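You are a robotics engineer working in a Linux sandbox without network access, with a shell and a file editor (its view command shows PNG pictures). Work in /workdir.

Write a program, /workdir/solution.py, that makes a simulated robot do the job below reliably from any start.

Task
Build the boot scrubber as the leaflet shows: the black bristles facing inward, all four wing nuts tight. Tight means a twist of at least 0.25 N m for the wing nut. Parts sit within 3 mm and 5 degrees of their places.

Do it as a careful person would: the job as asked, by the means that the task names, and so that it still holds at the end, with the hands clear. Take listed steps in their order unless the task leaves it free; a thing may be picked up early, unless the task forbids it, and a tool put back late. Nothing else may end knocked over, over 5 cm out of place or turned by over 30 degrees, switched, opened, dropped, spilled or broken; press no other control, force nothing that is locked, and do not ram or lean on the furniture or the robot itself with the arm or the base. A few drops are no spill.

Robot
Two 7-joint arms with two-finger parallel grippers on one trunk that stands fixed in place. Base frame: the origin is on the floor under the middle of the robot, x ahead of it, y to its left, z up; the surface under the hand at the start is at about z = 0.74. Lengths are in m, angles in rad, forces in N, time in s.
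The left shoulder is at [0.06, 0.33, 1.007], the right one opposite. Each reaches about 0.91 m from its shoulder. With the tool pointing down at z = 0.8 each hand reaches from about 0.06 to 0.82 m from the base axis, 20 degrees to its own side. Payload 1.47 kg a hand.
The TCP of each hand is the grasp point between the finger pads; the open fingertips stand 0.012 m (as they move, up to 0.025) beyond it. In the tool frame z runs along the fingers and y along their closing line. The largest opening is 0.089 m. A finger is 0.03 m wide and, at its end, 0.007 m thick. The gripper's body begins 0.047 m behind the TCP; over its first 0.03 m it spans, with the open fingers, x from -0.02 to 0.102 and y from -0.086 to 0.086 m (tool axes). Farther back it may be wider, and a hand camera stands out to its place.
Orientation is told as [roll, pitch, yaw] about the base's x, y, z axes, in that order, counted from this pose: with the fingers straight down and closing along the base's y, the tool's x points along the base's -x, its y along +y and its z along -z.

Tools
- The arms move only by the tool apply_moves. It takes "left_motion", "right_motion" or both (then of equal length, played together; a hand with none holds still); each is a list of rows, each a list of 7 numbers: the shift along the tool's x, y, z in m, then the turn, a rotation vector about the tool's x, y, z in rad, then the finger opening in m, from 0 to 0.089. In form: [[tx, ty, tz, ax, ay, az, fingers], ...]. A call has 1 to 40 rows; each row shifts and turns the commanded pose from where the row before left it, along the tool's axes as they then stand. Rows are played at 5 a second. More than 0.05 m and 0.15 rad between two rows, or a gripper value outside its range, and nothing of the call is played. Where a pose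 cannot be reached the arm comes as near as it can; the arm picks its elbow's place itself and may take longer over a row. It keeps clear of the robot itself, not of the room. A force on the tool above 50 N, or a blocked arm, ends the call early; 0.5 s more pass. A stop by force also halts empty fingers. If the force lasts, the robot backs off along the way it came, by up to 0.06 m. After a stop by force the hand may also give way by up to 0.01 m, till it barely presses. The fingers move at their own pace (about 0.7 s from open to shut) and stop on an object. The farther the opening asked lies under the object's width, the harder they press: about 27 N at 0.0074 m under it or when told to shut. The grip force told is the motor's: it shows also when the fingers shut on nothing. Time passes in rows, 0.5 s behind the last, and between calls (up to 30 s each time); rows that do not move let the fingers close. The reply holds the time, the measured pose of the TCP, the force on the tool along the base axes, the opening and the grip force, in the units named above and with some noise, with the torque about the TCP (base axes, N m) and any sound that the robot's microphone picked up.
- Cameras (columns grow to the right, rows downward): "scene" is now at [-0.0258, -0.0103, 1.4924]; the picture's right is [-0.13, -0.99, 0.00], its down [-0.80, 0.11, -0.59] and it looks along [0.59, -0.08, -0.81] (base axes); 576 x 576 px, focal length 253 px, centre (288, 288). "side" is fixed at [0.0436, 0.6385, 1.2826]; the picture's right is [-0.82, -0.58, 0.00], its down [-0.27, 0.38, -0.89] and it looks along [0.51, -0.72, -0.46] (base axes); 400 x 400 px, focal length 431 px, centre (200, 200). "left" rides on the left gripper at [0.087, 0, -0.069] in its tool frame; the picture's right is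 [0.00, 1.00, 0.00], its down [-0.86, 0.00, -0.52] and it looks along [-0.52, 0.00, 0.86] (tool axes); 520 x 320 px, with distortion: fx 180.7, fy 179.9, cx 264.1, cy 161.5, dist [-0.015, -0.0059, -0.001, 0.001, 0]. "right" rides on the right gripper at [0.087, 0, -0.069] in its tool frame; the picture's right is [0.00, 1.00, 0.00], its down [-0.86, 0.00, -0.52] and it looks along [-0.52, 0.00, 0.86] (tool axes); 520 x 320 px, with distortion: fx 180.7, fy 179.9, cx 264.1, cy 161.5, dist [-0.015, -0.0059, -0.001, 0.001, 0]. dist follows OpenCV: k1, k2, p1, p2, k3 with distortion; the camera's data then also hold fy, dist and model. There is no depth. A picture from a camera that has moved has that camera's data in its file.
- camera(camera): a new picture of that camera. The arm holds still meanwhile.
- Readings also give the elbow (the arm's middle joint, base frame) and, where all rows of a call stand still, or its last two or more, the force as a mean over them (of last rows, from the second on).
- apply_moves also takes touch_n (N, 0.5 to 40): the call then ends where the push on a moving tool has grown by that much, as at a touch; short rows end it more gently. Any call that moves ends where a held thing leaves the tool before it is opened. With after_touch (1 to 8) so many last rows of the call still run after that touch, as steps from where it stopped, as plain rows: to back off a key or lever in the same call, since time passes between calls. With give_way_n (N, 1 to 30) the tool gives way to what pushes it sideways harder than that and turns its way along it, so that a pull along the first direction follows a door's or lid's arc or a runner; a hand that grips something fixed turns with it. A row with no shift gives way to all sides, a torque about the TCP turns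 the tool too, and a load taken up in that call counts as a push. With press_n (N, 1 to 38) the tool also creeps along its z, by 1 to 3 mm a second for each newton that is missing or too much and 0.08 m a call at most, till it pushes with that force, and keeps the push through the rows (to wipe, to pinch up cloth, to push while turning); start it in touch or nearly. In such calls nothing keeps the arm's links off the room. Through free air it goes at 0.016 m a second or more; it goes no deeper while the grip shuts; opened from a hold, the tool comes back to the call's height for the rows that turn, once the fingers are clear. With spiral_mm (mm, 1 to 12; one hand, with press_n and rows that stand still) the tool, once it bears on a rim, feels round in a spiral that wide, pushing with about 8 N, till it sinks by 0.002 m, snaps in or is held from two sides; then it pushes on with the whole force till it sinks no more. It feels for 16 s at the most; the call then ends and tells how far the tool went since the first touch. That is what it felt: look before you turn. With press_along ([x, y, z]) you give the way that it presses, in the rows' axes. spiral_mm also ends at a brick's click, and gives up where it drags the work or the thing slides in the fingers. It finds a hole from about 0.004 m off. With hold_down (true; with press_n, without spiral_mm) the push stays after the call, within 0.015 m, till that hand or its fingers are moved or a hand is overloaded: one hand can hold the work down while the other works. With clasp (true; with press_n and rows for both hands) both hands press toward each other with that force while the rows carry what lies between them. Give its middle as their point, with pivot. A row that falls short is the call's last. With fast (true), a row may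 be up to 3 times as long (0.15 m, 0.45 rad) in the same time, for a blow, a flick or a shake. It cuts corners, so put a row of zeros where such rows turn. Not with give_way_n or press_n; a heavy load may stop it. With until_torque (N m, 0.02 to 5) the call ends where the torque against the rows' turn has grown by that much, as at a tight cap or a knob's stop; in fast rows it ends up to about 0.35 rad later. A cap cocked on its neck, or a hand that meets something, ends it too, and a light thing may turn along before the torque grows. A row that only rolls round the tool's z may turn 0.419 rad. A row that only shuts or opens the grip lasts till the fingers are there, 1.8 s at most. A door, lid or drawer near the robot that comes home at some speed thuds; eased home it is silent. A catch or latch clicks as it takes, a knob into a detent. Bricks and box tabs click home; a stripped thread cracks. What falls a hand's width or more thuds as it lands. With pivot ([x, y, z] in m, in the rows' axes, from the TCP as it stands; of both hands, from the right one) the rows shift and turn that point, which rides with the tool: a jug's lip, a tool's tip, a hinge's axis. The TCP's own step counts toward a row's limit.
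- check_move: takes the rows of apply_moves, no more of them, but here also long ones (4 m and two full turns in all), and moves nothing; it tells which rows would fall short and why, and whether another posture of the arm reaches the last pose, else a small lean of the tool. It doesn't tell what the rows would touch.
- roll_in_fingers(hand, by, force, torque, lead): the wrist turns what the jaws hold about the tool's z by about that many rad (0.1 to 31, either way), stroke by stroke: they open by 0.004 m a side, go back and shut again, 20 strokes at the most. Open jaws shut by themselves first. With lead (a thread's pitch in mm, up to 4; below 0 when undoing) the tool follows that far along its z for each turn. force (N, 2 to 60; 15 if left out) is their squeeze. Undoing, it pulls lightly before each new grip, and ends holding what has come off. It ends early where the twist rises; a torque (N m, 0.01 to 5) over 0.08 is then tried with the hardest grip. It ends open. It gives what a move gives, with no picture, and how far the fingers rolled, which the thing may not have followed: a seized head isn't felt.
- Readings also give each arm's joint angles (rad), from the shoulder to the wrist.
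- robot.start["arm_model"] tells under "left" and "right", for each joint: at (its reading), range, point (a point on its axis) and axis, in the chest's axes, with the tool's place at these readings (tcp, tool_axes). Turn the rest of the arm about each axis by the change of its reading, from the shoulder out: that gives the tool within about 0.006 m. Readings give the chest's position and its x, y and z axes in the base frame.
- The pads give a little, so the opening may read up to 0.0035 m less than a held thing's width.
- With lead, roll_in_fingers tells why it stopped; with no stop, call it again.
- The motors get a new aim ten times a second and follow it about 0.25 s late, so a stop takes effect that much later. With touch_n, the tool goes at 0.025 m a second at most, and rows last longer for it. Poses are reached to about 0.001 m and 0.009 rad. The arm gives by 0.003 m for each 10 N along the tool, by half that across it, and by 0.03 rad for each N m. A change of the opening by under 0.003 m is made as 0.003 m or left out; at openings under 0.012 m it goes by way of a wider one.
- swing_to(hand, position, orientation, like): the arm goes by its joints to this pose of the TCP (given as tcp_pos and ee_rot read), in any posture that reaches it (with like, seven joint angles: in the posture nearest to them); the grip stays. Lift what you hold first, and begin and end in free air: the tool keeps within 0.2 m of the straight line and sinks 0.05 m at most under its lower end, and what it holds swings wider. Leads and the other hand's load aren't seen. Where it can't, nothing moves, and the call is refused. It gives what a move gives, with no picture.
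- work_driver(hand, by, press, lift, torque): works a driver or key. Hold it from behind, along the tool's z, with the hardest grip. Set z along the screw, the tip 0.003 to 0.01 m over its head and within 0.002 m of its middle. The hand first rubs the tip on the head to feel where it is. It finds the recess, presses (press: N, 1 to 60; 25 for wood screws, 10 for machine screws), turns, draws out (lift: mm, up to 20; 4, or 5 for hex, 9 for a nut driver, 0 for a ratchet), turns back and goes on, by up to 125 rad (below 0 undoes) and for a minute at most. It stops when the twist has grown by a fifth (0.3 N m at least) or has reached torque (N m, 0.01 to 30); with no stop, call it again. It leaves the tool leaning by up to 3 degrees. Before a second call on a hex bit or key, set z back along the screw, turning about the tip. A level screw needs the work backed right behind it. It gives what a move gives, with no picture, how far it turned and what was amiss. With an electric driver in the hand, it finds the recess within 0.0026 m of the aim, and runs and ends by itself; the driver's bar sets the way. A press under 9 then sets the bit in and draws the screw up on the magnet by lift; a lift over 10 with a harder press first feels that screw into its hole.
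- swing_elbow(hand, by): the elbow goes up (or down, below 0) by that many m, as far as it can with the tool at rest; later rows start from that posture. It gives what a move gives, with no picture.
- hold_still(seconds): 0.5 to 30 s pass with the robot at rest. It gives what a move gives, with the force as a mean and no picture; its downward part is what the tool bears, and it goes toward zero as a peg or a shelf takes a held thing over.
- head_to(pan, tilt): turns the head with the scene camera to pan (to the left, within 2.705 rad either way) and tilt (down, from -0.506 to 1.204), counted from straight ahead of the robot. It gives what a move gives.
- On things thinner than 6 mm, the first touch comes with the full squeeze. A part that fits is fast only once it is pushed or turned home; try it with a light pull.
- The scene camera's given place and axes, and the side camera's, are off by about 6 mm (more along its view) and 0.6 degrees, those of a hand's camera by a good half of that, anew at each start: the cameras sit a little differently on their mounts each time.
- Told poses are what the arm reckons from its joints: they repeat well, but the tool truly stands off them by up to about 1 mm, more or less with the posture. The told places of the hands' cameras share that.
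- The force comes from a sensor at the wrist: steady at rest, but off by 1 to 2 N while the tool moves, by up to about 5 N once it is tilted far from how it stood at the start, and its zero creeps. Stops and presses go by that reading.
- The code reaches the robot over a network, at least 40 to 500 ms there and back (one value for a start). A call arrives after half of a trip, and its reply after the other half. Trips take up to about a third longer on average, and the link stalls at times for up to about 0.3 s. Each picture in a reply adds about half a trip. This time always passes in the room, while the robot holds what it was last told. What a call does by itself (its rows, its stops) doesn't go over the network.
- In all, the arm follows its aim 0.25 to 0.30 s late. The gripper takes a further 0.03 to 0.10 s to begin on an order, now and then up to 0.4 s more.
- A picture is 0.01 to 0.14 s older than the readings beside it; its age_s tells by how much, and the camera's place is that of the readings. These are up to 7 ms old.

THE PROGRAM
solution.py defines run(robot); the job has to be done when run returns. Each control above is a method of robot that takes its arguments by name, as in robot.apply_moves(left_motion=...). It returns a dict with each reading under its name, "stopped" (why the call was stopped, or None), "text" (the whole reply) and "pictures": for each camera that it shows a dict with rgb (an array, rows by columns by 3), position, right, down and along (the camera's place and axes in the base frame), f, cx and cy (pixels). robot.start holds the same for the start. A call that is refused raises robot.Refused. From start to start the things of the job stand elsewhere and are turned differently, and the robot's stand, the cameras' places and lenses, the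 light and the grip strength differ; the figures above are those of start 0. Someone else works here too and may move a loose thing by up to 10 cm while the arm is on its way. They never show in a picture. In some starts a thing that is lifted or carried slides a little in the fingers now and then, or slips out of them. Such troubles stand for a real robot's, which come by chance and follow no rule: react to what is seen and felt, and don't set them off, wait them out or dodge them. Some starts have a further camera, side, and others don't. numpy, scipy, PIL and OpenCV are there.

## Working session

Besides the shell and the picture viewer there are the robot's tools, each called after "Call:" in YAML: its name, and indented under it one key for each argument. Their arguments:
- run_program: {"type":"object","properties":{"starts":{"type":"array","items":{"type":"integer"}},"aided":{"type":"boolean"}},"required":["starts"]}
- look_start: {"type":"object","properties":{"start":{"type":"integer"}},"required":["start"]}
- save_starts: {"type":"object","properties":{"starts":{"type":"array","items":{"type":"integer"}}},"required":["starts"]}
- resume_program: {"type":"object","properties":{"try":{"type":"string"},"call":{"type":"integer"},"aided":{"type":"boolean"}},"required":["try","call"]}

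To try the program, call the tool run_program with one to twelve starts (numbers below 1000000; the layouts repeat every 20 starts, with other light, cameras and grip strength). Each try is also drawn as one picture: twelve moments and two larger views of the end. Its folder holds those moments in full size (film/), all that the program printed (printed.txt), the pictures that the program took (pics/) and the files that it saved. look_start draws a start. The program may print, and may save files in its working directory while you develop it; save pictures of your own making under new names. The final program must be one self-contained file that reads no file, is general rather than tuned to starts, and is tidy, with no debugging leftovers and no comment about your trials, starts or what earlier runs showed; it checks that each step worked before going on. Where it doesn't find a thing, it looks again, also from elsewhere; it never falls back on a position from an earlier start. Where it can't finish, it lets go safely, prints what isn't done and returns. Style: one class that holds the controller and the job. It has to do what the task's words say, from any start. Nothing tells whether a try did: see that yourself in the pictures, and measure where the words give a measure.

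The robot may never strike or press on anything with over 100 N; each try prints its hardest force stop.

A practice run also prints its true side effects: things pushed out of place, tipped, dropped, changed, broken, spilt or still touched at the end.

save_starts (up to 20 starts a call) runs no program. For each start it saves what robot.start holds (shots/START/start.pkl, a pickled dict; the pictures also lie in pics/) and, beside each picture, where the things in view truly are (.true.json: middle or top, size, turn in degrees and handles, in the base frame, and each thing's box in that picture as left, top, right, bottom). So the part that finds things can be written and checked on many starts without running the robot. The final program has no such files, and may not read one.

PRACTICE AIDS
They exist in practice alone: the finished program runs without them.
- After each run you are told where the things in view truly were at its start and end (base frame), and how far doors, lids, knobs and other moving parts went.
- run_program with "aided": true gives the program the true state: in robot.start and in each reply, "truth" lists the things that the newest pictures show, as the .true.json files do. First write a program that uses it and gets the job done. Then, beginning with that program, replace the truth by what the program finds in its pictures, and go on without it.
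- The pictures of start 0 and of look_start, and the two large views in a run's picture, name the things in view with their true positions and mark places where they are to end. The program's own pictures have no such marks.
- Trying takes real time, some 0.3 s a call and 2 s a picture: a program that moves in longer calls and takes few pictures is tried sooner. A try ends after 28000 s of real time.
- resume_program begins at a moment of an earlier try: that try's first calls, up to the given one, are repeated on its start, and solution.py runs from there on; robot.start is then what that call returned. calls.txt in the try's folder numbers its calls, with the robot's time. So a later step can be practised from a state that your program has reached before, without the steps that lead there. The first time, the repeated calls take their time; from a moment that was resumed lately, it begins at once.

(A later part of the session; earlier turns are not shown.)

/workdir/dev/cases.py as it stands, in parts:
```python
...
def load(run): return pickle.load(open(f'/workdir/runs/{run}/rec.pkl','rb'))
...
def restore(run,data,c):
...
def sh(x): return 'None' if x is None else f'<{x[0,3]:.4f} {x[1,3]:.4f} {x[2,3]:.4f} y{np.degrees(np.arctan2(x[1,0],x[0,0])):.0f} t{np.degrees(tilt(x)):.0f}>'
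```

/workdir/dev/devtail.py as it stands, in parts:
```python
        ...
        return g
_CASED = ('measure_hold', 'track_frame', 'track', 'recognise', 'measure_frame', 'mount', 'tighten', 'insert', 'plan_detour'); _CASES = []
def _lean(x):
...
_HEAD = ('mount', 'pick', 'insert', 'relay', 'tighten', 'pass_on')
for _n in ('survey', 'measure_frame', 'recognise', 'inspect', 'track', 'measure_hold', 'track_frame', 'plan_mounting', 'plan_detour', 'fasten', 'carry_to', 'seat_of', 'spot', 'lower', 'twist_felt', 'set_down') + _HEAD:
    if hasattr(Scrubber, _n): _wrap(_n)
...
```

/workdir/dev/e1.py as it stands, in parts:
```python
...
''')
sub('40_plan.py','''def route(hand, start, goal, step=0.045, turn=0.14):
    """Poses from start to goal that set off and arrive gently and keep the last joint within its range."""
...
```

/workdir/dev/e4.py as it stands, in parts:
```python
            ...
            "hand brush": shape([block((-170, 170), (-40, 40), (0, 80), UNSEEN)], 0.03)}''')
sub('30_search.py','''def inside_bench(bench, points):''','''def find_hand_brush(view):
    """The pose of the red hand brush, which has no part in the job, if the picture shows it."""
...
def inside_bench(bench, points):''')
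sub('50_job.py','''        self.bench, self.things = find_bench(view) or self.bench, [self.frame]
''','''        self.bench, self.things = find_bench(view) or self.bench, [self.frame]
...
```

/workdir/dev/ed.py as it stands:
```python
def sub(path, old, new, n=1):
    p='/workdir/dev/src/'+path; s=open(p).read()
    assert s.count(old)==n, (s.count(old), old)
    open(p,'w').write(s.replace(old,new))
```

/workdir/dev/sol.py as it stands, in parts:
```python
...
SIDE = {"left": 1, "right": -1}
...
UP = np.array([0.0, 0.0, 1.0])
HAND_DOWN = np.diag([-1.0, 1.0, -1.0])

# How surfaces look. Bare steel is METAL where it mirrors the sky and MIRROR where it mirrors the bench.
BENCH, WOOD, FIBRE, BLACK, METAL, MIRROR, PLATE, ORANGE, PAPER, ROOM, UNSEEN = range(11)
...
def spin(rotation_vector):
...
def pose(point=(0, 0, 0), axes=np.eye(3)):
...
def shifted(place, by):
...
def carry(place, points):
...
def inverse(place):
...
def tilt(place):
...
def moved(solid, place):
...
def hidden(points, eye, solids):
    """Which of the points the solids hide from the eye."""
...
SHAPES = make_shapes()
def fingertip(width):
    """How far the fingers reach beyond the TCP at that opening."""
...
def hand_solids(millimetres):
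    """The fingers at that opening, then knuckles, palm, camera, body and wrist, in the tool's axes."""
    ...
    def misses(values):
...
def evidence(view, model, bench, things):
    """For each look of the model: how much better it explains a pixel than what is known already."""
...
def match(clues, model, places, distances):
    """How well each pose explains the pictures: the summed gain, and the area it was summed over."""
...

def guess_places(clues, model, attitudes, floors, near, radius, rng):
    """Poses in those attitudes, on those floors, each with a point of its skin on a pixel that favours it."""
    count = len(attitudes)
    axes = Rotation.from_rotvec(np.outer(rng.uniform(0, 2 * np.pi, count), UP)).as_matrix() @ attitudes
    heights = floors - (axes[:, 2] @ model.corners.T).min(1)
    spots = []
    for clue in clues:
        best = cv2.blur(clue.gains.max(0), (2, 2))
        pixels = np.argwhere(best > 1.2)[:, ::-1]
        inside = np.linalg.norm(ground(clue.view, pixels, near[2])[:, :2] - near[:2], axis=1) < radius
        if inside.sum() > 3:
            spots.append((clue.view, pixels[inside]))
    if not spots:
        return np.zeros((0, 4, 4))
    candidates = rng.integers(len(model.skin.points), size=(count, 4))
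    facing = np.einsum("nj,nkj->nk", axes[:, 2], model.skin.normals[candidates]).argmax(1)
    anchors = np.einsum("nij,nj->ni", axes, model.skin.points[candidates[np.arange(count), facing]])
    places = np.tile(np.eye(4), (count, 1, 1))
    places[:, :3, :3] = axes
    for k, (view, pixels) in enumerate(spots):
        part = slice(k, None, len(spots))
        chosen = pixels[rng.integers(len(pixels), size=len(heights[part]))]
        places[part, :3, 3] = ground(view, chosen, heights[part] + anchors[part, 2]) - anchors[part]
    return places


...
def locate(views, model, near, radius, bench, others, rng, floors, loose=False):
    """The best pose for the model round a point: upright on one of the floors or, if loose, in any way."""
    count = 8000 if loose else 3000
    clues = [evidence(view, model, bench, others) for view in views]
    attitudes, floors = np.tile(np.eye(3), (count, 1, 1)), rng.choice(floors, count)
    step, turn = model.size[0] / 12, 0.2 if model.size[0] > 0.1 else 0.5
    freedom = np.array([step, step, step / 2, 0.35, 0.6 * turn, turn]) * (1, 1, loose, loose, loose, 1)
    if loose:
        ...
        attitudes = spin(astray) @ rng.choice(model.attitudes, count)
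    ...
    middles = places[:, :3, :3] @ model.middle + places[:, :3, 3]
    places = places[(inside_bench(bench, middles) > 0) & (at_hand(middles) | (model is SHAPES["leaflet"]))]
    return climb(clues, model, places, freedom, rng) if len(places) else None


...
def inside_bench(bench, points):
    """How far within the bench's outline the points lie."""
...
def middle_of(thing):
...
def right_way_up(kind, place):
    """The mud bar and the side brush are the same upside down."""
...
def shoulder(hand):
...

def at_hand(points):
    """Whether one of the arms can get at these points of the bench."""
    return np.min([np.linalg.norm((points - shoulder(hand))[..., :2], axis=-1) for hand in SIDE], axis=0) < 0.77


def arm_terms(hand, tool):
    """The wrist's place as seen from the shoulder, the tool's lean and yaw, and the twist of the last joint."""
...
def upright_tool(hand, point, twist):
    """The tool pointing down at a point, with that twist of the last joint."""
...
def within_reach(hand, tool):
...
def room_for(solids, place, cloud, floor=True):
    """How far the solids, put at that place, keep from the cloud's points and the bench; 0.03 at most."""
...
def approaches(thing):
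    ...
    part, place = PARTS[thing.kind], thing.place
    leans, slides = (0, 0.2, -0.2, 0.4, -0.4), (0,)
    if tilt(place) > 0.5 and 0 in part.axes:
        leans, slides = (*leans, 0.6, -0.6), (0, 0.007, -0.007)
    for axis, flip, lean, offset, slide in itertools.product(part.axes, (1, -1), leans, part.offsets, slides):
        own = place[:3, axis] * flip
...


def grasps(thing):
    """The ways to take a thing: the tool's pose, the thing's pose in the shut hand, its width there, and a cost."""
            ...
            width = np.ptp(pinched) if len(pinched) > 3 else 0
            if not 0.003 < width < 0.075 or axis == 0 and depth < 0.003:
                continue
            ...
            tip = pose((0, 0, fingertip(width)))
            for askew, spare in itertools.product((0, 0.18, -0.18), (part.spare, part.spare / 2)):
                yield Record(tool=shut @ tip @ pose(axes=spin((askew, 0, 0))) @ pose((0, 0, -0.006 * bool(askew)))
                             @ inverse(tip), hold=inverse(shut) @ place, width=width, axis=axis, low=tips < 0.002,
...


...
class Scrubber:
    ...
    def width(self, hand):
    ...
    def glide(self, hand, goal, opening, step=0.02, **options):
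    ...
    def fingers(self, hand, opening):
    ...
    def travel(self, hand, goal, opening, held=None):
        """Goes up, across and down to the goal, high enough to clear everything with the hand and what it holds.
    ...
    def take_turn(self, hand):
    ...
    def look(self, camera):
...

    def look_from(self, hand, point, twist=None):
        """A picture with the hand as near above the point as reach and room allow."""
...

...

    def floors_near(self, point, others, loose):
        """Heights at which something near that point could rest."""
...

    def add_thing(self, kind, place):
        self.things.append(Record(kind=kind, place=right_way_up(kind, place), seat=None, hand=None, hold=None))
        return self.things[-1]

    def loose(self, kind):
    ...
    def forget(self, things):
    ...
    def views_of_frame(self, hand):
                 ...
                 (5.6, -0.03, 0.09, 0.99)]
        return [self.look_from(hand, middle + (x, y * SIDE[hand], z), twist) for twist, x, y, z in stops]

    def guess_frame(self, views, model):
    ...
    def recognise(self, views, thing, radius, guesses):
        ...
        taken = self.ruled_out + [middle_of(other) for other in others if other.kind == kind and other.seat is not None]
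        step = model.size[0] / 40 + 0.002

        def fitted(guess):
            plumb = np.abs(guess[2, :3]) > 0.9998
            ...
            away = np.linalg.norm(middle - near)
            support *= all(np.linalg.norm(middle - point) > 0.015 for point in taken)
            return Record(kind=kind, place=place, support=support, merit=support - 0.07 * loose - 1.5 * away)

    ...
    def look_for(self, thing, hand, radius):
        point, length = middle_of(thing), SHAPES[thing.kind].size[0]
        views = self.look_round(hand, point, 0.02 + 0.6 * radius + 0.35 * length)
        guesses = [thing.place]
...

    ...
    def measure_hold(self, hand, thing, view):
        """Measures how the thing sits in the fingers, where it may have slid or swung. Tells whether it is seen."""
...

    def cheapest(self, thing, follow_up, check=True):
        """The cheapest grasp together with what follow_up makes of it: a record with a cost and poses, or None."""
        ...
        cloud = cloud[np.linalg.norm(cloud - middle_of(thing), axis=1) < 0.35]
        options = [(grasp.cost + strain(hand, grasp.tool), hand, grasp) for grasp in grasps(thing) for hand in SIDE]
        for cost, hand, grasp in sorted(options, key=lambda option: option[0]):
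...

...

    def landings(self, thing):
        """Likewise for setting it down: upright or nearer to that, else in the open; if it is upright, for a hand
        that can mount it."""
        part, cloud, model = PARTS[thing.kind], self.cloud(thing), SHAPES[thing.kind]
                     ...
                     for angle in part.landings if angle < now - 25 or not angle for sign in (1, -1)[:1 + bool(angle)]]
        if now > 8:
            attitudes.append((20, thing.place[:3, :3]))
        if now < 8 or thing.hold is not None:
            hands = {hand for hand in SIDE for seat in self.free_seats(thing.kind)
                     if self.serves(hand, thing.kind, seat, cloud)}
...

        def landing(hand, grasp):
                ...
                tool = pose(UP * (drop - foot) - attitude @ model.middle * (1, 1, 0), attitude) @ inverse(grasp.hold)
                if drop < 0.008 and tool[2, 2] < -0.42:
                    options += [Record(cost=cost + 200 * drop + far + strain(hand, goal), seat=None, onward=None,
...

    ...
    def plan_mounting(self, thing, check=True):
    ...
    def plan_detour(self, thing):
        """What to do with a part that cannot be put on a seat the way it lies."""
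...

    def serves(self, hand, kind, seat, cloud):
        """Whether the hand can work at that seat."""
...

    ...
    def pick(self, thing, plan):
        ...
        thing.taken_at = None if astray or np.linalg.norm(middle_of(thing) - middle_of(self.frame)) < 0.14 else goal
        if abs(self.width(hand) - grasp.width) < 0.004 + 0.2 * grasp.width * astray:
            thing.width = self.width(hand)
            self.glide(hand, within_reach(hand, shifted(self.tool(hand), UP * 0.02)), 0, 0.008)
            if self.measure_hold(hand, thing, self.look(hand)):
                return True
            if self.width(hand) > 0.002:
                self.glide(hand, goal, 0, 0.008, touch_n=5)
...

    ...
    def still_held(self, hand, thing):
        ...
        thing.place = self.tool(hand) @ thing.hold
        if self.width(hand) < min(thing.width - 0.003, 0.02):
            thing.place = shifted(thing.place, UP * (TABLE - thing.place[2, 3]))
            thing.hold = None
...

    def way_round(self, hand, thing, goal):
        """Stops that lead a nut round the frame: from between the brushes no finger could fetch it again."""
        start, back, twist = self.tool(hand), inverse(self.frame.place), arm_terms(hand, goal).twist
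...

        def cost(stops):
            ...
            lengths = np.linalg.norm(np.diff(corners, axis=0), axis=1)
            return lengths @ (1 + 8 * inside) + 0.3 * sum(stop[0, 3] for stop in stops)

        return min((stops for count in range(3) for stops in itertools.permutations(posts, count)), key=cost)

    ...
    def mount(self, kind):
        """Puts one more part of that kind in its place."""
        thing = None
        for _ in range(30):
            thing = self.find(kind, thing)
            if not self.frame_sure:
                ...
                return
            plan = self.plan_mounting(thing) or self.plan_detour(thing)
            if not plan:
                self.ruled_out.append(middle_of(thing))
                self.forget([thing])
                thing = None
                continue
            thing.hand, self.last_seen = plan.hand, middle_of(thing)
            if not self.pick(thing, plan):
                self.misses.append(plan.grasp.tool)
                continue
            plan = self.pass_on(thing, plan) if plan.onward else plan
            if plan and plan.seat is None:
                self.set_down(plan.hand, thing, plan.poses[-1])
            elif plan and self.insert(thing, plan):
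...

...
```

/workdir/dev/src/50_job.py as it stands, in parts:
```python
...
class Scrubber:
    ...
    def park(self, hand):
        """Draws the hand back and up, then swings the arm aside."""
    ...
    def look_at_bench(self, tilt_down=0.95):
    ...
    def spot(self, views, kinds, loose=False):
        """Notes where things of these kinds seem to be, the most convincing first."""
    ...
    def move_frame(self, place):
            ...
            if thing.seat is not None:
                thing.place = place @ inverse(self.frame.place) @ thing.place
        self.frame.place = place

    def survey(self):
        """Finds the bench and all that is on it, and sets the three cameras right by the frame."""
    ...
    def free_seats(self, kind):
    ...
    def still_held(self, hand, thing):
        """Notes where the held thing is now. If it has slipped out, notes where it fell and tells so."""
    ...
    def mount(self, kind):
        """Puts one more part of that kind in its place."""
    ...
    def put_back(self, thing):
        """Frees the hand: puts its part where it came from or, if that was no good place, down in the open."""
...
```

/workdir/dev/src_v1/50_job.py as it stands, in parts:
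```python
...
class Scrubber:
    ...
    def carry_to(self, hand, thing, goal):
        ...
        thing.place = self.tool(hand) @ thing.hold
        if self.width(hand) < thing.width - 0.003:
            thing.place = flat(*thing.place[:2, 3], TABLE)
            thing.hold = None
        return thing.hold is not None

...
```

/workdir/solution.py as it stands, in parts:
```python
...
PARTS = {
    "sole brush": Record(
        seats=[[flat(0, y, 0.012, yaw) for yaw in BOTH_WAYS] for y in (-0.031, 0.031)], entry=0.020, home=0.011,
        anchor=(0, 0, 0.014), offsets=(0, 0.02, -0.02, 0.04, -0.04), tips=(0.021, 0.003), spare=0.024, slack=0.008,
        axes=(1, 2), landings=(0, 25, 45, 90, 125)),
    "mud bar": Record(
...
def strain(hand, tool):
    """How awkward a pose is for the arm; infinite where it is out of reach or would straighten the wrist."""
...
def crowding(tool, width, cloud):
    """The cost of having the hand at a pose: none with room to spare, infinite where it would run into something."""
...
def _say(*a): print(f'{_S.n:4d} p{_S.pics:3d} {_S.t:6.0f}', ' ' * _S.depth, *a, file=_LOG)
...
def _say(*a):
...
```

```bash
cd /workdir/dev; rm -rf src_v5; cp -r src src_v5; cat > e.py <<'E'
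from ed import sub
# --- colour check
sub('30_search.py','''def guess_places(''','''def likeness(clues, model, place):
    """How much better than what is known already the model at that pose explains the colours in its outline."""
    gain, area = match(clues, model, place[None], np.ones(len(clues)))
    return gain[0] / (area[0] + 1e-9)


def guess_places(''')
sub('50_job.py','''        step = model.size[0] / 40 + 0.002

''','''        step, clues = model.size[0] / 40 + 0.002, [evidence(view, model, self.bench, others) for view in views]

''')
sub('50_job.py','''            support *= all(np.linalg.norm(middle - point) > 0.015 for point in taken)
''','''            support -= 0.25 * max(0.1 - likeness(clues, model, place), 0)       # bristles bear out any outline
            support *= all(np.linalg.norm(middle - point) > 0.015 for point in taken)
''')
# --- viewpoints
s=open('src/50_job.py').read()
a=s.index('    def look_from('); b=s.index('    def floors_near(')
s=s[:a]+'''    def viewpoint(self, hand, point, twist):
        """The hand's pose as near above the point, and as near to that twist, as reach and room allow."""
        twists, cloud = sorted(np.arange(0.4, 5.7, 0.4), key=lambda other: abs(other - twist)), self.cloud()
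        for rise, twist in itertools.product(np.arange(0, 0.25, 0.03), twists[:5]):
            tool = within_reach(hand, upright_tool(hand, point + UP * rise, twist))
            if room_for(hand_solids(70), tool, cloud) > 0.02:
                break
        return tool

    def look_from(self, hand, tool):
        self.take_turn(hand)
        self.travel(hand, tool, 0.07)
        return self.look(hand)

    def look_round(self, hand, thing, height):
        """Pictures of the thing's place from two sides, with as little as possible in the way."""
        point, now = middle_of(thing), arm_terms(hand, self.tool(hand)).twist
        far = np.linalg.norm(within_reach(hand, upright_tool(hand, point + UP * height, now))[:2, 3] - point[:2]) > 0.03
        marks = point + 0.012 * spin(np.outer(np.arange(4) * np.pi / 2, UP))[:, 0]
        solids = [moved(solid, other.place) for other in self.things if other is not thing
                  and np.linalg.norm(middle_of(other) - point) < 0.3 for solid in SHAPES[other.kind].solids]

        @functools.cache
        def stand(twist, side):
            aside = upright_tool(hand, point, twist)[:3, 1] * 0.03 * side
            tool = self.viewpoint(hand, point + aside + UP * height, twist)
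            return tool, hidden(marks, carry(tool, CAMERA), solids).mean()

        best = Record(cost=np.inf)
        pairs = [(abs(one - (0.6 if far else now)) / (2 if far else 8) + abs(two - 3) / 50, one, two)
                 for one in np.arange(0.6, 5.6, 0.4) for two in (one + 1.4, one - 1.4) if 0.3 < two < 5.7]
        for (cost, one, two), side in itertools.product(sorted(pairs), (1, -1)):
            if cost >= best.cost:
                break
            tools, covered = zip(stand(one, side), stand(two, -side))
            best = min(best, Record(cost=cost + 2 * sum(covered), tools=tools), key=lambda pair: pair.cost)
        return [self.look_from(hand, tool) for tool in best.tools]

'''+s[b:]
open('src/50_job.py','w').write(s)
sub('50_job.py','''        return [self.look_from(hand, middle + (x, y * SIDE[hand], z), twist) for twist, x, y, z in stops]
''','''        return [self.look_from(hand, self.viewpoint(hand, middle + (x, y * SIDE[hand], z), twist))
                for twist, x, y, z in stops]
''')
sub('50_job.py','self.look_round(hand, point, 0.02','self.look_round(hand, thing, 0.02')
sub('00_head.py','''HAND_DOWN = np.diag([-1.0, 1.0, -1.0])
''','''HAND_DOWN = np.diag([-1.0, 1.0, -1.0])
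CAMERA = np.array([0.087, 0.0, -0.069])         # a hand's camera, in the tool's axes
''')
# --- grasps
sub('40_plan.py','''    leans, slides = (0, 0.2, -0.2, 0.4, -0.4), (0,)
    if tilt(place) > 0.5 and 0 in part.axes:
        leans, slides = (*leans, 0.6, -0.6), (0, 0.007, -0.007)
''','''    leans, slides = (0, 0.2, -0.2, 0.4, -0.4), (0, 0.007, -0.007) if tilt(place) > 0.5 and 0 in part.axes else (0,)
''')
sub('40_plan.py','axis == 0 and depth < 0.003','axis == 0 and depth < 0.0048')
sub('40_plan.py','''            for askew, spare in itertools.product((0, 0.18, -0.18), (part.spare, part.spare / 2)):
''','''            askews = (0,) if thing.kind == "wing nut" else (0, 0.18, -0.18)
            for askew, spare in itertools.product(askews, (part.spare, part.spare / 2)):
''')
s=open('src/40_plan.py').read().rstrip('\n')+'''


def scoops(nut):
    """Likewise for taking a nut however it lies, any way round: the shutting fingers turn it as they like."""
    cloud, wings, hub = carry(nut.place, SHAPES[nut.kind].cloud), np.arctan2(*nut.place[1::-1, 0]), 0.018
    for yaw, lean, slide, tips in itertools.product(np.arange(16) * np.pi / 8, (0, 0.25, -0.25, 0.5, -0.5),
                                                    (0, 0.007, -0.007), (0.001, 0.006, 0.012)):
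        base = pose(middle_of(nut), spin(UP * (wings + yaw)) @ spin((0, lean, 0)) @ HAND_DOWN) @ pose((slide, 0, 0))
        local = carry(inverse(base), cloud)
        depth = (base[2, 3] - cloud[:, 2].min() - tips - 0.013 * abs(base[2, 0])) / -base[2, 2]
        pinched = (abs(local[:, 0]) < 0.013) & (local[:, 2] < depth - 0.002)
        if pinched.mean() < 0.3:
            continue
        tool = base @ pose((0, (local[:, 1].min() + local[:, 1].max()) / 2, depth - fingertip(hub)))
        cost = 5 * (1 - pinched.mean()) + abs(lean) + 80 * abs(slide) + 0.8 * abs(np.sin(2 * yaw))
        for spare in (0.014, 0.007):
            yield Record(tool=tool, hold=inverse(tool) @ nut.place, width=hub, axis=None, low=tips < 0.002, bite=0,
                         opening=np.ptp(local[:, 1]) + spare, cost=cost + 0.6 * (spare < 0.01))
'''
open('src/40_plan.py','w').write(s)
sub('50_job.py','''    def cheapest(self, thing, follow_up, check=True):''','''    def cheapest(self, thing, follow_up, check=True, ways=grasps):''')
sub('50_job.py','for grasp in grasps(thing) for hand in SIDE]','for grasp in ways(thing) for hand in SIDE]')
sub('50_job.py','''    def landings(self, thing):
        """Likewise for setting it down: upright or nearer to that, else in the open; if it is upright, for a hand
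        that can mount it."""''','''    def landings(self, thing, as_it_lies=False):
        """Likewise for setting it down: upright or nearer to that, else in the open; if it is upright or is to stay
        as it lies, for a hand that can mount it."""''')
sub('50_job.py','''        if now > 8:
            attitudes.append((20, thing.place[:3, :3]))
        if now < 8 or thing.hold is not None:
''','''        if as_it_lies:
            attitudes = [(0, thing.place[:3, :3])]
        elif now > 8 and thing.kind != "wing nut" or thing.hold is not None:
            attitudes.append((20, thing.place[:3, :3]))
        if now < 8 or as_it_lies or thing.hold is not None:
''')
sub('50_job.py','''                if drop < 0.008 and tool''','''                if drop < 0.008 and tool''')
sub('50_job.py','''    def serves(self, hand''','''    def plan_scoop(self, thing):
        """How to bring a nut out into the open, whichever way up."""
        return self.cheapest(thing, self.landings(thing, True), ways=scoops) if thing.kind == "wing nut" else None

    def plan_move(self, thing):
        """The next move for a loose part. After a failed grasp it is first tried in another way."""
        if thing.failures >= 6:
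            return None
        planners = [self.plan_scoop] * (thing.failures % 2) + [self.plan_mounting, self.plan_detour, self.plan_scoop]
        return next(filter(None, (planner(thing) for planner in planners)), None)

    def serves(self, hand''')
sub('50_job.py','''        self.things.append(Record(kind=kind, place=right_way_up(kind, place), seat=None, hand=None, hold=None))
''','''        self.things.append(
            Record(kind=kind, place=right_way_up(kind, place), seat=None, hand=None, hold=None, failures=0))
''')
sub('50_job.py','''        if abs(self.width(hand) - grasp.width) < 0.004 + 0.2 * grasp.width * astray:
            thing.width = self.width(hand)
            self.glide(hand, within_reach(hand, shifted(self.tool(hand), UP * 0.02)), 0, 0.008)
            if self.measure_hold(hand, thing, self.look(hand)):
                return True
''','''        scooped = grasp.axis is None and self.width(hand) > 0.003
        if scooped or abs(self.width(hand) - grasp.width) < 0.004 + 0.2 * grasp.width * astray:
            thing.width = self.width(hand)
            self.glide(hand, within_reach(hand, shifted(self.tool(hand), UP * 0.02)), 0, 0.008)
            if self.width(hand) > 0.003 if scooped else self.measure_hold(hand, thing, self.look(hand)):
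                return True
''')
sub('50_job.py','''        if self.width(hand) < min(thing.width - 0.003, 0.02):
            thing.place''','''        if self.width(hand) < thing.width - 0.003:
            self.fingers(hand, 0)
        if self.width(hand) < 0.002:
            thing.place''')
sub('50_job.py','''            return lengths @ (1 + 8 * inside) + 0.3 * sum(stop[0, 3] for stop in stops)
''','''            margins = [min(inside_bench(self.bench, stop[:3, 3]), spare_reach(stop[:3, 3])) for stop in stops]
            return lengths @ (1 + 8 * inside) + 3 * sum(max(0.11 - margin, 0) for margin in margins)
''')
sub('50_job.py','''"""Stops that lead a nut round the frame: from between the brushes no finger could fetch it again."""''','''"""Stops that lead a nut round the frame, where it could be fetched again if it fell."""''')
sub('40_plan.py','''def at_hand(points):
    """Whether one of the arms can get at these points of the bench."""
    return np.min([np.linalg.norm((points - shoulder(hand))[..., :2], axis=-1) for hand in SIDE], axis=0) < 0.77
''','''def spare_reach(points):
    """How far within the reach of the nearer arm these points of the bench lie."""
    return 0.77 - np.min([np.linalg.norm((points - shoulder(hand))[..., :2], axis=-1) for hand in SIDE], axis=0)
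''')
sub('30_search.py','(at_hand(middles) | (model','((spare_reach(middles) > 0) | (model')
sub('50_job.py','''        thing = None
        for _ in range(30):
''','''        thing, given_up = None, 0
        for _ in range(40):
''')
sub('50_job.py','''            plan = self.plan_mounting(thing) or self.plan_detour(thing)
            if not plan:
                self.ruled_out.append(middle_of(thing))
                self.forget([thing])
                thing = None
                continue
''','''            plan = self.plan_move(thing)
            if not plan:
                self.ruled_out.append(middle_of(thing))
                self.forget([thing])
                thing, given_up = None, given_up + 1
                if given_up == 6:
                    raise RuntimeError(f"a {kind} lies where no hand can take it")
                continue
''')
sub('50_job.py','''                self.misses.append(plan.grasp.tool)
                continue
''','''                self.misses.append(plan.grasp.tool)
                thing.failures += 1
                continue
            thing.failures = 0
''')
E
python e.py; sed -i "s/'plan_detour', 'fasten'/'plan_detour', 'plan_scoop', 'fasten'/; s/'insert', 'plan_detour');/'insert', 'plan_detour', 'plan_scoop');/" devtail.py; sh mk.sh; awk 'length>120 {print FILENAME":"FNR": "length": "$0}' sol.py; cat x6.py
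```

```text
def _TEST(job):
    _restore(job)
    rng=np.random.default_rng(_SEED); S=Record(armed=False)
    play=job.play; carry_to=job.carry_to
    def ct(hand,thing,goal):
        if S.armed and tilt(thing.place)<0.3:
            S.armed=False
            stop=lambda x,y: within_reach(hand,upright_tool(hand,carry(job.frame.place,np.array([x,y,0.17])),arm_terms(hand,job.tool(hand)).twist))
            x=_LANES.pop(0); s=np.sign(carry(inverse(job.frame.place),job.tool(hand)[:3,3])[1])
            job.travel(hand,stop(x,0.135*s),0,thing)
            rows=rows_through(job.tool(hand),route(hand,job.tool(hand),stop(x,-0.135*s),0.035,0.13),0)
            k=int(rng.integers(2,len(rows)-5))
            for r in rows[k:k+3]: r[6]=0.07
            job.call('apply_moves',**{hand+'_motion':rows}); job.fingers(hand,0)
            _say('DROP',x,k,len(rows))
            return job.still_held(hand,thing)
        return carry_to(hand,thing,goal)
    job.carry_to=ct
    for k in range(4):
        S.armed=True
        try: job.mount('wing nut')
        except RuntimeError as e: _say('FAILED',e)
    for h in SIDE: job.park(h)
```

```bash
cd /workdir/dev; cat > e.py <<'E'
from ed import sub
sub('50_job.py','''            thing.place = place
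            self.forget([other''','''            thing.place = place
            thing.failures *= np.linalg.norm(middle_of(thing) - point) < 0.04
            self.forget([other''')
E
python e.py; cat > x8.py <<'E'

class _Done(Exception): pass
def _TEST(job):
    job.survey()
    for kind in list(PARTS)[:3]:
        while job.free_seats(kind): job.mount(kind)
    rng=np.random.default_rng(int(abs(job.frame.place[0,3])*1e6)); S=Record(n=0,last=None,lost=0)
    def ins(thing,plan):
        if S.last is not None:
            _say('RESULT',S.n,'recovered' if thing is S.last else 'OTHER'); S.lost+=thing is not S.last
        if S.n>=9 or S.lost>=3: raise _Done()
        hand=plan.hand; S.n+=1; S.last=thing
        while True:
            u=rng.random(); sx,sy=rng.choice([-1,1],2)
            if u<0.25: p=(rng.uniform(-0.14,0.11),sy*rng.uniform(0.14,0.165),0.15)
            elif u<0.5: p=(-0.0125+sx*rng.uniform(0.115,0.14),rng.uniform(-0.15,0.15),0.15)
            elif u<0.85: p=(sx*0.065+rng.normal()*0.006,sy*0.105+rng.normal()*0.008,0.165)
            else: p=(rng.uniform(-0.08,0.08),rng.uniform(-0.08,0.08),0.16)
            tool=upright_tool(hand,carry(job.frame.place,np.array(p)),rng.uniform(1,5))
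            if strain(hand,tool)<2 and inside_bench(job.bench,tool[:3,3])>0.04 and crowding(tool,0.07,job.cloud(thing))<0.5: break
        job.travel(hand,tool,0,thing)
        if job.still_held(hand,thing): job.fingers(hand,0.07); job.fingers(hand,0); job.still_held(hand,thing)
        _say('DROP',S.n,np.round(np.array(p)*1e3))
        return False
    job.insert=ins
    def searches(kind):
        job.spot([job.look_at_bench()],[kind]*2); yield
    job.searches=searches
    for k in range(4):
        try: job.mount('wing nut')
        except _Done: break
        except RuntimeError as e:
            _say('FAILED',e)
            if 'no loose' in str(e): break
    for t in job.things: job.put_back(t)
    for h in SIDE: job.park(h)
E
sh mk.sh; cat x8.py >> ../solution.py
cat > t_sc9.py <<'E'
from cases import *
import time
run='022_start89'; data=load(run)
for c in data[2]:
    if c['name']=='plan_detour' and 450<c['n']<830 and c['args'][0].kind=='wing nut':
        job,(thing,)=restore(run,data,c)
        for t in job.things: t.failures=0
        job.take_turn=lambda h:None
        for nm in ('plan_detour','plan_scoop'):
            t0=time.time(); p=getattr(job,nm)(thing)
            print(c['n'],sh(thing.place),nm,p and (p.hand,round(p.cost,1),round(p.grasp.cost,1),round(p.grasp.opening,3),sh(p.grasp.tool),sh(p.poses[-1])),round(time.time()-t0,1))
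        t0=time.time(); job.look_from=lambda h,t:t; print('   views',[ (round(arm_terms('left',t).twist,1),sh(t)) for t in job.look_round('left',thing,0.064)],round(time.time()-t0,2))
E
python t_sc9.py
```

```text
452 <0.3210 0.1417 0.7480 y-10 t90> plan_detour ('left', np.float64(4.8), 0.5, np.float64(0.055), '<0.3177 0.1233 0.7660 y-100 t169>', '<0.4604 0.2613 0.7649 y-125 t116>') 0.4
452 <0.3210 0.1417 0.7480 y-10 t90> plan_scoop ('left', np.float64(1.8), np.float64(0.5), np.float64(0.055), '<0.3192 0.1314 0.7651 y-100 t180>', '<0.4500 0.2500 0.7660 y-10 t180>') 0.3
   views [(np.float64(0.8), '<0.3090 0.1596 0.8120 y-169 t180>'), (np.float64(3.2), '<0.3487 0.1366 0.8120 y-30 t180>')] 0.02
470 <0.3945 0.1963 0.7492 y126 t90> plan_detour None 0.2
470 <0.3945 0.1963 0.7492 y126 t90> plan_scoop ('left', np.float64(2.4), np.float64(2.1), np.float64(0.044), '<0.4047 0.2028 0.7663 y103 t180>', '<0.4517 0.2504 0.7660 y103 t180>') 0.3
   views [(np.float64(2.4), '<0.3795 0.1837 0.8432 y-67 t180>'), (np.float64(4.0), '<0.3885 0.2287 0.8132 y32 t180>')] 0.02
489 <0.3897 0.1931 0.7539 y127 t97> plan_detour None 0.1
489 <0.3897 0.1931 0.7539 y127 t97> plan_scoop ('left', np.float64(2.3), np.float64(2.0), np.float64(0.044), '<0.3999 0.1996 0.7699 y104 t180>', '<0.4517 0.2504 0.7660 y104 t180>') 0.3
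   views [(np.float64(2.4), '<0.3692 0.1914 0.8166 y-67 t180>'), (np.float64(3.6), '<0.3956 0.2290 0.8166 y10 t180>')] 0.01
505 <0.3900 0.1901 0.7547 y125 t99> plan_detour None 0.1
505 <0.3900 0.1901 0.7547 y125 t99> plan_scoop ('left', np.float64(2.2), np.float64(2.0), np.float64(0.044), '<0.4004 0.1962 0.7704 y103 t180>', '<0.4517 0.2504 0.7660 y103 t180>') 0.3
   views [(np.float64(2.4), '<0.3696 0.1883 0.8171 y-67 t180>'), (np.float64(3.2), '<0.3962 0.2257 0.8171 y-14 t180>')] 0.01
521 <0.3862 0.1886 0.7490 y114 t100> plan_detour None 0.1
521 <0.3862 0.1886 0.7490 y114 t100> plan_scoop ('left', np.float64(2.6), np.float64(1.6), np.float64(0.037), '<0.3953 0.1923 0.7645 y114 t180>', '<0.4495 0.2498 0.7660 y114 t180>') 0.3
   views [(np.float64(2.4), '<0.3667 0.1854 0.8112 y-68 t180>'), (np.float64(3.2), '<0.3937 0.2224 0.8112 y-15 t180>')] 0.01
532 <0.3880 0.1895 0.7484 y111 t88> plan_detour None 0.2
532 <0.3880 0.1895 0.7484 y111 t88> plan_scoop ('left', np.float64(3.0), np.float64(2.6), np.float64(0.035), '<0.3952 0.1998 0.7656 y111 t180>', '<0.4474 0.2565 0.7660 y111 t180>') 0.3
   views [(np.float64(0.8), '<0.4151 0.1688 0.9028 y-159 t180>'), (np.float64(2.4), '<0.3707 0.1804 0.8128 y-68 t180>')] 0.04
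548 <0.4007 0.1864 0.7487 y120 t93> plan_detour None 0.1
548 <0.4007 0.1864 0.7487 y120 t93> plan_scoop ('left', np.float64(3.8), np.float64(3.4), np.float64(0.044), '<0.4106 0.1987 0.7653 y97 t180>', '<0.4508 0.2572 0.7660 y97 t180>') 0.6
   views [(np.float64(2.0), '<0.3801 0.1959 0.8121 y-88 t180>'), (np.float64(2.8), '<0.4192 0.2200 0.8421 y-37 t180>')] 0.02
562 <0.3943 0.1871 0.7538 y119 t125> plan_detour None 0.0
562 <0.3943 0.1871 0.7538 y119 t125> plan_scoop ('left', np.float64(3.3), np.float64(2.0), np.float64(0.044), '<0.4030 0.1914 0.7662 y96 t180>', '<0.4511 0.2501 0.7660 y96 t180>') 0.5
   views [(np.float64(2.0), '<0.3722 0.1959 0.8119 y-89 t180>'), (np.float64(2.8), '<0.4115 0.2197 0.8419 y-37 t180>')] 0.02
568 <0.3776 -0.3651 0.7461 y161 t40> plan_detour ('right', np.float64(2.0), 0.4, np.float64(0.032), '<0.3939 -0.3645 0.7723 y-15 t156>', '<0.4500 -0.3704 0.7706 y-90 t164>') 2.1
568 <0.3776 -0.3651 0.7461 y161 t40> plan_scoop ('right', np.float64(2.4), np.float64(1.2), np.float64(0.034), '<0.3840 -0.3663 0.7663 y-19 t180>', '<0.4497 -0.3760 0.7660 y-19 t180>') 0.3
   views [(np.float64(0.4), '<0.3850 -0.3107 0.8181 y140 t180>'), (np.float64(2.0), '<0.3739 -0.3162 0.8181 y-130 t180>')] 0.01
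820 <0.3945 0.1872 0.7532 y119 t124> plan_detour None 0.0
820 <0.3945 0.1872 0.7532 y119 t124> plan_scoop ('left', np.float64(4.3), np.float64(3.1), np.float64(0.044), '<0.4025 0.1969 0.7683 y97 t166>', '<0.4505 0.2554 0.7684 y97 t166>') 1.0
   views [(np.float64(2.0), '<0.3724 0.1962 0.8414 y-89 t180>'), (np.float64(2.8), '<0.4117 0.2199 0.8414 y-37 t180>')] 0.03
```

Call:
run_program:
  starts: [100,101,103,106,108,110,112,118]
  aided: true

```text
start 100: the program ran to its end; ended at 1085 s after 531 calls; force stops 0; side effects: none; picture: runs/023_start100/film.png
truly, at the start (base frame, m): scrubber frame middle [0.481, -0.053, 0.794], turned -1.0 degrees; sole brush middle [0.565, 0.186, 0.761], turned -85.0 degrees; side brush middle [0.574, 0.292, 0.76], turned -78.0 degrees; sole brush middle [0.552, -0.247, 0.761], turned 98.0 degrees; side brush middle [0.693, -0.387, 0.76], turned -120.0 degrees; mud bar middle [0.392, 0.215, 0.766], turned -101.0 degrees; wing nut middle [0.663, -0.006, 0.751], turned -67.0 degrees; wing nut middle [0.347, -0.342, 0.751], turned 59.0 degrees; wing nut middle [0.343, -0.232, 0.751], turned -80.0 degrees; wing nut middle [0.408, -0.5, 0.751], turned 67.0 degrees; peg board middle [0.399, -0.305, 0.748], turned -90.0 degrees; slotted rest middle [0.392, 0.215, 0.748], turned -101.0 degrees
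truly, at the end (base frame, m): scrubber frame middle [0.481, -0.053, 0.794], turned -1.0 degrees; sole brush middle [0.45, -0.041, 0.773], turned 179.0 degrees; side brush middle [0.39, -0.038, 0.812], turned -1.0 degrees; sole brush middle [0.512, -0.041, 0.773], turned 179.0 degrees; side brush middle [0.572, -0.042, 0.812], turned 179.0 degrees; mud bar middle [0.479, -0.151, 0.774], turned 179.0 degrees; wing nut middle [0.553, 0.033, 0.761], turned 95.0 degrees; wing nut middle [0.502, -0.262, 0.751], turned -174.0 degrees; wing nut middle [0.343, -0.232, 0.751], turned -80.0 degrees; wing nut middle [0.626, -0.105, 0.755], turned -177.0 degrees; peg board middle [0.399, -0.305, 0.748], turned -90.0 degrees; slotted rest middle [0.392, 0.215, 0.748], turned -101.0 degrees

start 101: the program ran to its end; ended at 1754 s after 924 calls; force stops 1, the hardest at 50 N; side effects: none; picture: runs/023_start101/film.png
truly, at the start (base frame, m): scrubber frame middle [0.516, -0.056, 0.794], turned -12.0 degrees; sole brush middle [0.617, 0.173, 0.761], turned 117.0 degrees; side brush middle [0.467, 0.322, 0.76], turned 108.0 degrees; sole brush middle [0.591, -0.245, 0.761], turned -91.0 degrees; side brush middle [0.522, -0.352, 0.76], turned -91.0 degrees; mud bar middle [0.322, 0.187, 0.766], turned -89.0 degrees; wing nut middle [0.31, -0.023, 0.751], turned 127.0 degrees; wing nut middle [0.318, -0.157, 0.751], turned -102.0 degrees; wing nut middle [0.383, -0.519, 0.751], turned 151.0 degrees; wing nut middle [0.521, -0.439, 0.751], turned 178.0 degrees; slotted rest middle [0.322, 0.187, 0.748], turned -89.0 degrees; peg board middle [0.349, -0.355, 0.748], turned -90.0 degrees
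truly, at the end (base frame, m): scrubber frame middle [0.516, -0.056, 0.794], turned -12.0 degrees; sole brush middle [0.488, -0.038, 0.773], turned 169.0 degrees; side brush middle [0.607, -0.062, 0.812], turned 168.0 degrees; sole brush middle [0.549, -0.051, 0.773], turned -11.0 degrees; side brush middle [0.429, -0.025, 0.812], turned -12.0 degrees; mud bar middle [0.495, -0.152, 0.774], turned 168.0 degrees; wing nut middle [0.577, 0.129, 0.751], turned -112.0 degrees; wing nut middle [0.633, 0.03, 0.757], turned -109.0 degrees; wing nut middle [0.383, -0.519, 0.751], turned 151.0 degrees; wing nut middle [0.521, -0.439, 0.751], turned 178.0 degrees; peg board middle [0.349, -0.355, 0.748], turned -90.0 degrees; slotted rest middle [0.322, 0.187, 0.748], turned -89.0 degrees

start 103: the program ran to its end; ended at 761 s after 366 calls; force stops 0; side effects: none; picture: runs/023_start103/film.png
truly, at the start (base frame, m): scrubber frame middle [0.45, 0.029, 0.794], turned -81.0 degrees; sole brush middle [0.432, 0.269, 0.761], turned -93.0 degrees; side brush middle [0.563, 0.384, 0.76], turned 70.0 degrees; sole brush middle [0.449, -0.191, 0.761], turned -87.0 degrees; side brush middle [0.531, -0.319, 0.76], turned -131.0 degrees; mud bar middle [0.282, 0.321, 0.766], turned -99.0 degrees; wing nut middle [0.27, -0.007, 0.751], turned -146.0 degrees; wing nut middle [0.299, -0.225, 0.759], turned 0.0 degrees; wing nut middle [0.255, -0.168, 0.751], turned 83.0 degrees; wing nut middle [0.373, -0.349, 0.751], turned 66.0 degrees; peg board middle [0.299, -0.255, 0.748], turned -90.0 degrees; slotted rest middle [0.282, 0.321, 0.748], turned -99.0 degrees
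truly, at the end (base frame, m): scrubber frame middle [0.45, 0.029, 0.794], turned -81.0 degrees; sole brush middle [0.458, 0.062, 0.773], turned -81.0 degrees; side brush middle [0.449, 0.121, 0.812], turned -81.0 degrees; sole brush middle [0.467, 0.0, 0.773], turned -81.0 degrees; side brush middle [0.477, -0.059, 0.812], turned 99.0 degrees; mud bar middle [0.353, 0.015, 0.774], turned -81.0 degrees; wing nut middle [0.445, -0.023, 0.798], turned -127.0 degrees; wing nut middle [0.3, -0.225, 0.759], turned 0.0 degrees; wing nut middle [0.513, -0.09, 0.761], turned 105.0 degrees; wing nut middle [0.653, -0.055, 0.751], turned -95.0 degrees; slotted rest middle [0.282, 0.321, 0.748], turned -99.0 degrees; peg board middle [0.299, -0.255, 0.748], turned -90.0 degrees

start 106: the program ran to its end; ended at 793 s after 408 calls; force stops 0; side effects: none; picture: runs/023_start106/film.png
truly, at the start (base frame, m): scrubber frame middle [0.561, 0.03, 0.794], turned -90.0 degrees; sole brush middle [0.614, 0.236, 0.761], turned -107.0 degrees; side brush middle [0.647, 0.352, 0.76], turned 78.0 degrees; sole brush middle [0.599, -0.196, 0.761], turned 93.0 degrees; side brush middle [0.688, -0.343, 0.76], turned -22.0 degrees; mud bar middle [0.447, 0.312, 0.766], turned -94.0 degrees; wing nut middle [0.393, -0.093, 0.751], turned 125.0 degrees; wing nut middle [0.419, -0.366, 0.754], turned 24.0 degrees; wing nut middle [0.543, -0.266, 0.751], turned 45.0 degrees; wing nut middle [0.573, -0.469, 0.751], turned -5.0 degrees; peg board middle [0.437, -0.264, 0.748], turned -80.0 degrees; slotted rest middle [0.447, 0.312, 0.748], turned -94.0 degrees
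truly, at the end (base frame, m): scrubber frame middle [0.561, 0.03, 0.794], turned -90.0 degrees; sole brush middle [0.575, 0.061, 0.773], turned -90.0 degrees; side brush middle [0.574, 0.122, 0.812], turned -90.0 degrees; sole brush middle [0.574, -0.001, 0.773], turned 90.0 degrees; side brush middle [0.575, -0.062, 0.812], turned 90.0 degrees; mud bar middle [0.464, 0.029, 0.774], turned -90.0 degrees; wing nut middle [0.497, -0.004, 0.781], turned -43.0 degrees; wing nut middle [0.55, -0.355, 0.751], turned 153.0 degrees; wing nut middle [0.532, -0.046, 0.763], turned 49.0 degrees; wing nut middle [0.512, 0.109, 0.763], turned 34.0 degrees; slotted rest middle [0.448, 0.312, 0.748], turned -94.0 degrees; peg board middle [0.436, -0.266, 0.748], turned -80.0 degrees

start 108: the program ran to its end; ended at 761 s after 357 calls; force stops 0; side effects: ws nut0 on the floor; picture: runs/023_start108/film.png
truly, at the start (base frame, m): scrubber frame middle [0.423, 0.004, 0.794], turned 173.0 degrees; sole brush middle [0.453, 0.194, 0.761], turned -85.0 degrees; side brush middle [0.503, 0.362, 0.76], turned 30.0 degrees; sole brush middle [0.476, -0.187, 0.761], turned -94.0 degrees; side brush middle [0.41, -0.392, 0.76], turned -8.0 degrees; mud bar middle [0.296, 0.285, 0.766], turned -80.0 degrees; wing nut middle [0.333, -0.45, 0.751], turned -177.0 degrees; wing nut middle [0.513, -0.264, 0.751], turned 51.0 degrees; wing nut middle [0.256, -0.472, 0.751], turned -85.0 degrees; wing nut middle [0.291, -0.203, 0.759], turned -20.0 degrees; scrubber leaflet middle [0.699, -0.008, 0.873], turned -92.0 degrees; peg board middle [0.294, -0.284, 0.748], turned -76.0 degrees
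truly, at the end (base frame, m): scrubber frame middle [0.423, 0.004, 0.794], turned 173.0 degrees; sole brush middle [0.391, -0.004, 0.773], turned 173.0 degrees; side brush middle [0.331, 0.003, 0.812], turned -7.0 degrees; sole brush middle [0.453, -0.012, 0.773], turned -7.0 degrees; side brush middle [0.512, -0.02, 0.812], turned 173.0 degrees; mud bar middle [0.436, 0.101, 0.774], turned 173.0 degrees; wing nut middle [0.349, 0.164, 0.011], turned -152.0 degrees; wing nut middle [0.401, -0.174, 0.751], turned -180.0 degrees; wing nut middle [0.481, -0.092, 0.763], turned 107.0 degrees; wing nut middle [0.291, -0.203, 0.759], turned -20.0 degrees; slotted rest middle [0.296, 0.285, 0.748], turned -80.0 degrees; peg board middle [0.294, -0.284, 0.748], turned -76.0 degrees

start 110: the program ran to its end; ended at 1360 s after 686 calls; force stops 0; side effects: none; picture: runs/023_start110/film.png
truly, at the start (base frame, m): scrubber frame middle [0.394, 0.133, 0.794], turned -89.0 degrees; sole brush middle [0.45, 0.328, 0.761], turned -94.0 degrees; side brush middle [0.502, 0.421, 0.76], turned -92.0 degrees; sole brush middle [0.438, -0.056, 0.761], turned -89.0 degrees; side brush middle [0.405, -0.263, 0.76], turned -2.0 degrees; mud bar middle [0.304, 0.443, 0.766], turned -89.0 degrees; wing nut middle [0.253, 0.022, 0.751], turned 86.0 degrees; wing nut middle [0.347, -0.185, 0.749], turned -90.0 degrees; wing nut middle [0.259, -0.184, 0.751], turned -164.0 degrees; wing nut middle [0.52, -0.28, 0.751], turned 94.0 degrees; peg board middle [0.305, -0.2, 0.748], turned -89.0 degrees; scrubber leaflet middle [0.678, 0.027, 0.873], turned -95.0 degrees; slotted rest middle [0.304, 0.443, 0.748], turned -89.0 degrees
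truly, at the end (base frame, m): scrubber frame middle [0.394, 0.133, 0.794], turned -89.0 degrees; sole brush middle [0.406, 0.164, 0.773], turned -89.0 degrees; side brush middle [0.407, 0.224, 0.812], turned -89.0 degrees; sole brush middle [0.407, 0.103, 0.773], turned -90.0 degrees; side brush middle [0.409, 0.043, 0.812], turned 91.0 degrees; mud bar middle [0.297, 0.132, 0.774], turned -89.0 degrees; wing nut middle [0.325, 0.206, 0.763], turned -122.0 degrees; wing nut middle [0.394, -0.17, 0.751], turned -125.0 degrees; wing nut middle [0.354, 0.051, 0.763], turned -151.0 degrees; wing nut middle [0.575, 0.041, 0.75], turned 72.0 degrees; slotted rest middle [0.304, 0.443, 0.748], turned -89.0 degrees; peg board middle [0.305, -0.2, 0.748], turned -89.0 degrees

start 112: the program ran to its end; ended at 1195 s after 538 calls; force stops 0; side effects: none; picture: runs/023_start112/film.png
truly, at the start (base frame, m): scrubber frame middle [0.479, -0.042, 0.794], turned -180.0 degrees; sole brush middle [0.518, 0.169, 0.761], turned 122.0 degrees; side brush middle [0.459, 0.335, 0.76], turned -54.0 degrees; sole brush middle [0.538, -0.211, 0.761], turned 98.0 degrees; side brush middle [0.501, -0.422, 0.76], turned -27.0 degrees; mud bar middle [0.365, 0.16, 0.766], turned -98.0 degrees; wing nut middle [0.346, -0.489, 0.751], turned 7.0 degrees; wing nut middle [0.378, -0.529, 0.751], turned 3.0 degrees; wing nut middle [0.509, -0.284, 0.751], turned 4.0 degrees; wing nut middle [0.312, -0.378, 0.759], turned -34.0 degrees; slotted rest middle [0.365, 0.16, 0.748], turned -98.0 degrees; peg board middle [0.292, -0.33, 0.748], turned -82.0 degrees; scrubber leaflet middle [0.749, -0.065, 0.873], turned -92.0 degrees
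truly, at the end (base frame, m): scrubber frame middle [0.479, -0.042, 0.794], turned -180.0 degrees; sole brush middle [0.51, -0.054, 0.773], turned -180.0 degrees; side brush middle [0.57, -0.054, 0.812], turned -180.0 degrees; sole brush middle [0.448, -0.054, 0.773], turned -180.0 degrees; side brush middle [0.388, -0.054, 0.812], turned 0.0 degrees; mud bar middle [0.478, 0.056, 0.774], turned -179.0 degrees; wing nut middle [0.421, -0.227, 0.751], turned 0.0 degrees; wing nut middle [0.378, -0.529, 0.751], turned 3.0 degrees; wing nut middle [0.327, -0.088, 0.749], turned -134.0 degrees; wing nut middle [0.312, -0.378, 0.759], turned -34.0 degrees; peg board middle [0.292, -0.33, 0.748], turned -82.0 degrees

start 118: the program ran to its end; ended at 1797 s after 879 calls; force stops 0; side effects: none; picture: runs/023_start118/film.png
truly, at the start (base frame, m): scrubber frame middle [0.544, 0.041, 0.794], turned -90.0 degrees; sole brush middle [0.661, 0.253, 0.761], turned -106.0 degrees; side brush middle [0.76, 0.395, 0.76], turned -62.0 degrees; sole brush middle [0.591, -0.162, 0.761], turned -92.0 degrees; side brush middle [0.589, -0.271, 0.76], turned -89.0 degrees; mud bar middle [0.437, 0.268, 0.766], turned -103.0 degrees; wing nut middle [0.403, -0.08, 0.751], turned 90.0 degrees; wing nut middle [0.505, -0.405, 0.751], turned -83.0 degrees; wing nut middle [0.638, -0.38, 0.751], turned -63.0 degrees; wing nut middle [0.447, -0.411, 0.751], turned 17.0 degrees; peg board middle [0.449, -0.255, 0.748], turned -90.0 degrees; slotted rest middle [0.437, 0.268, 0.748], turned -103.0 degrees
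truly, at the end (base frame, m): scrubber frame middle [0.544, 0.041, 0.794], turned -90.0 degrees; sole brush middle [0.557, 0.071, 0.773], turned -90.0 degrees; side brush middle [0.558, 0.132, 0.812], turned -90.0 degrees; sole brush middle [0.557, 0.009, 0.773], turned -90.0 degrees; side brush middle [0.556, -0.051, 0.812], turned 90.0 degrees; mud bar middle [0.447, 0.041, 0.774], turned -90.0 degrees; wing nut middle [0.636, -0.04, 0.761], turned 15.0 degrees; wing nut middle [0.65, -0.199, 0.748], turned 143.0 degrees; wing nut middle [0.534, -0.101, 0.75], turned -137.0 degrees; wing nut middle [0.447, -0.411, 0.751], turned 16.0 degrees; slotted rest middle [0.438, 0.268, 0.748], turned -103.0 degrees; peg board middle [0.448, -0.258, 0.748], turned -89.0 degrees
```

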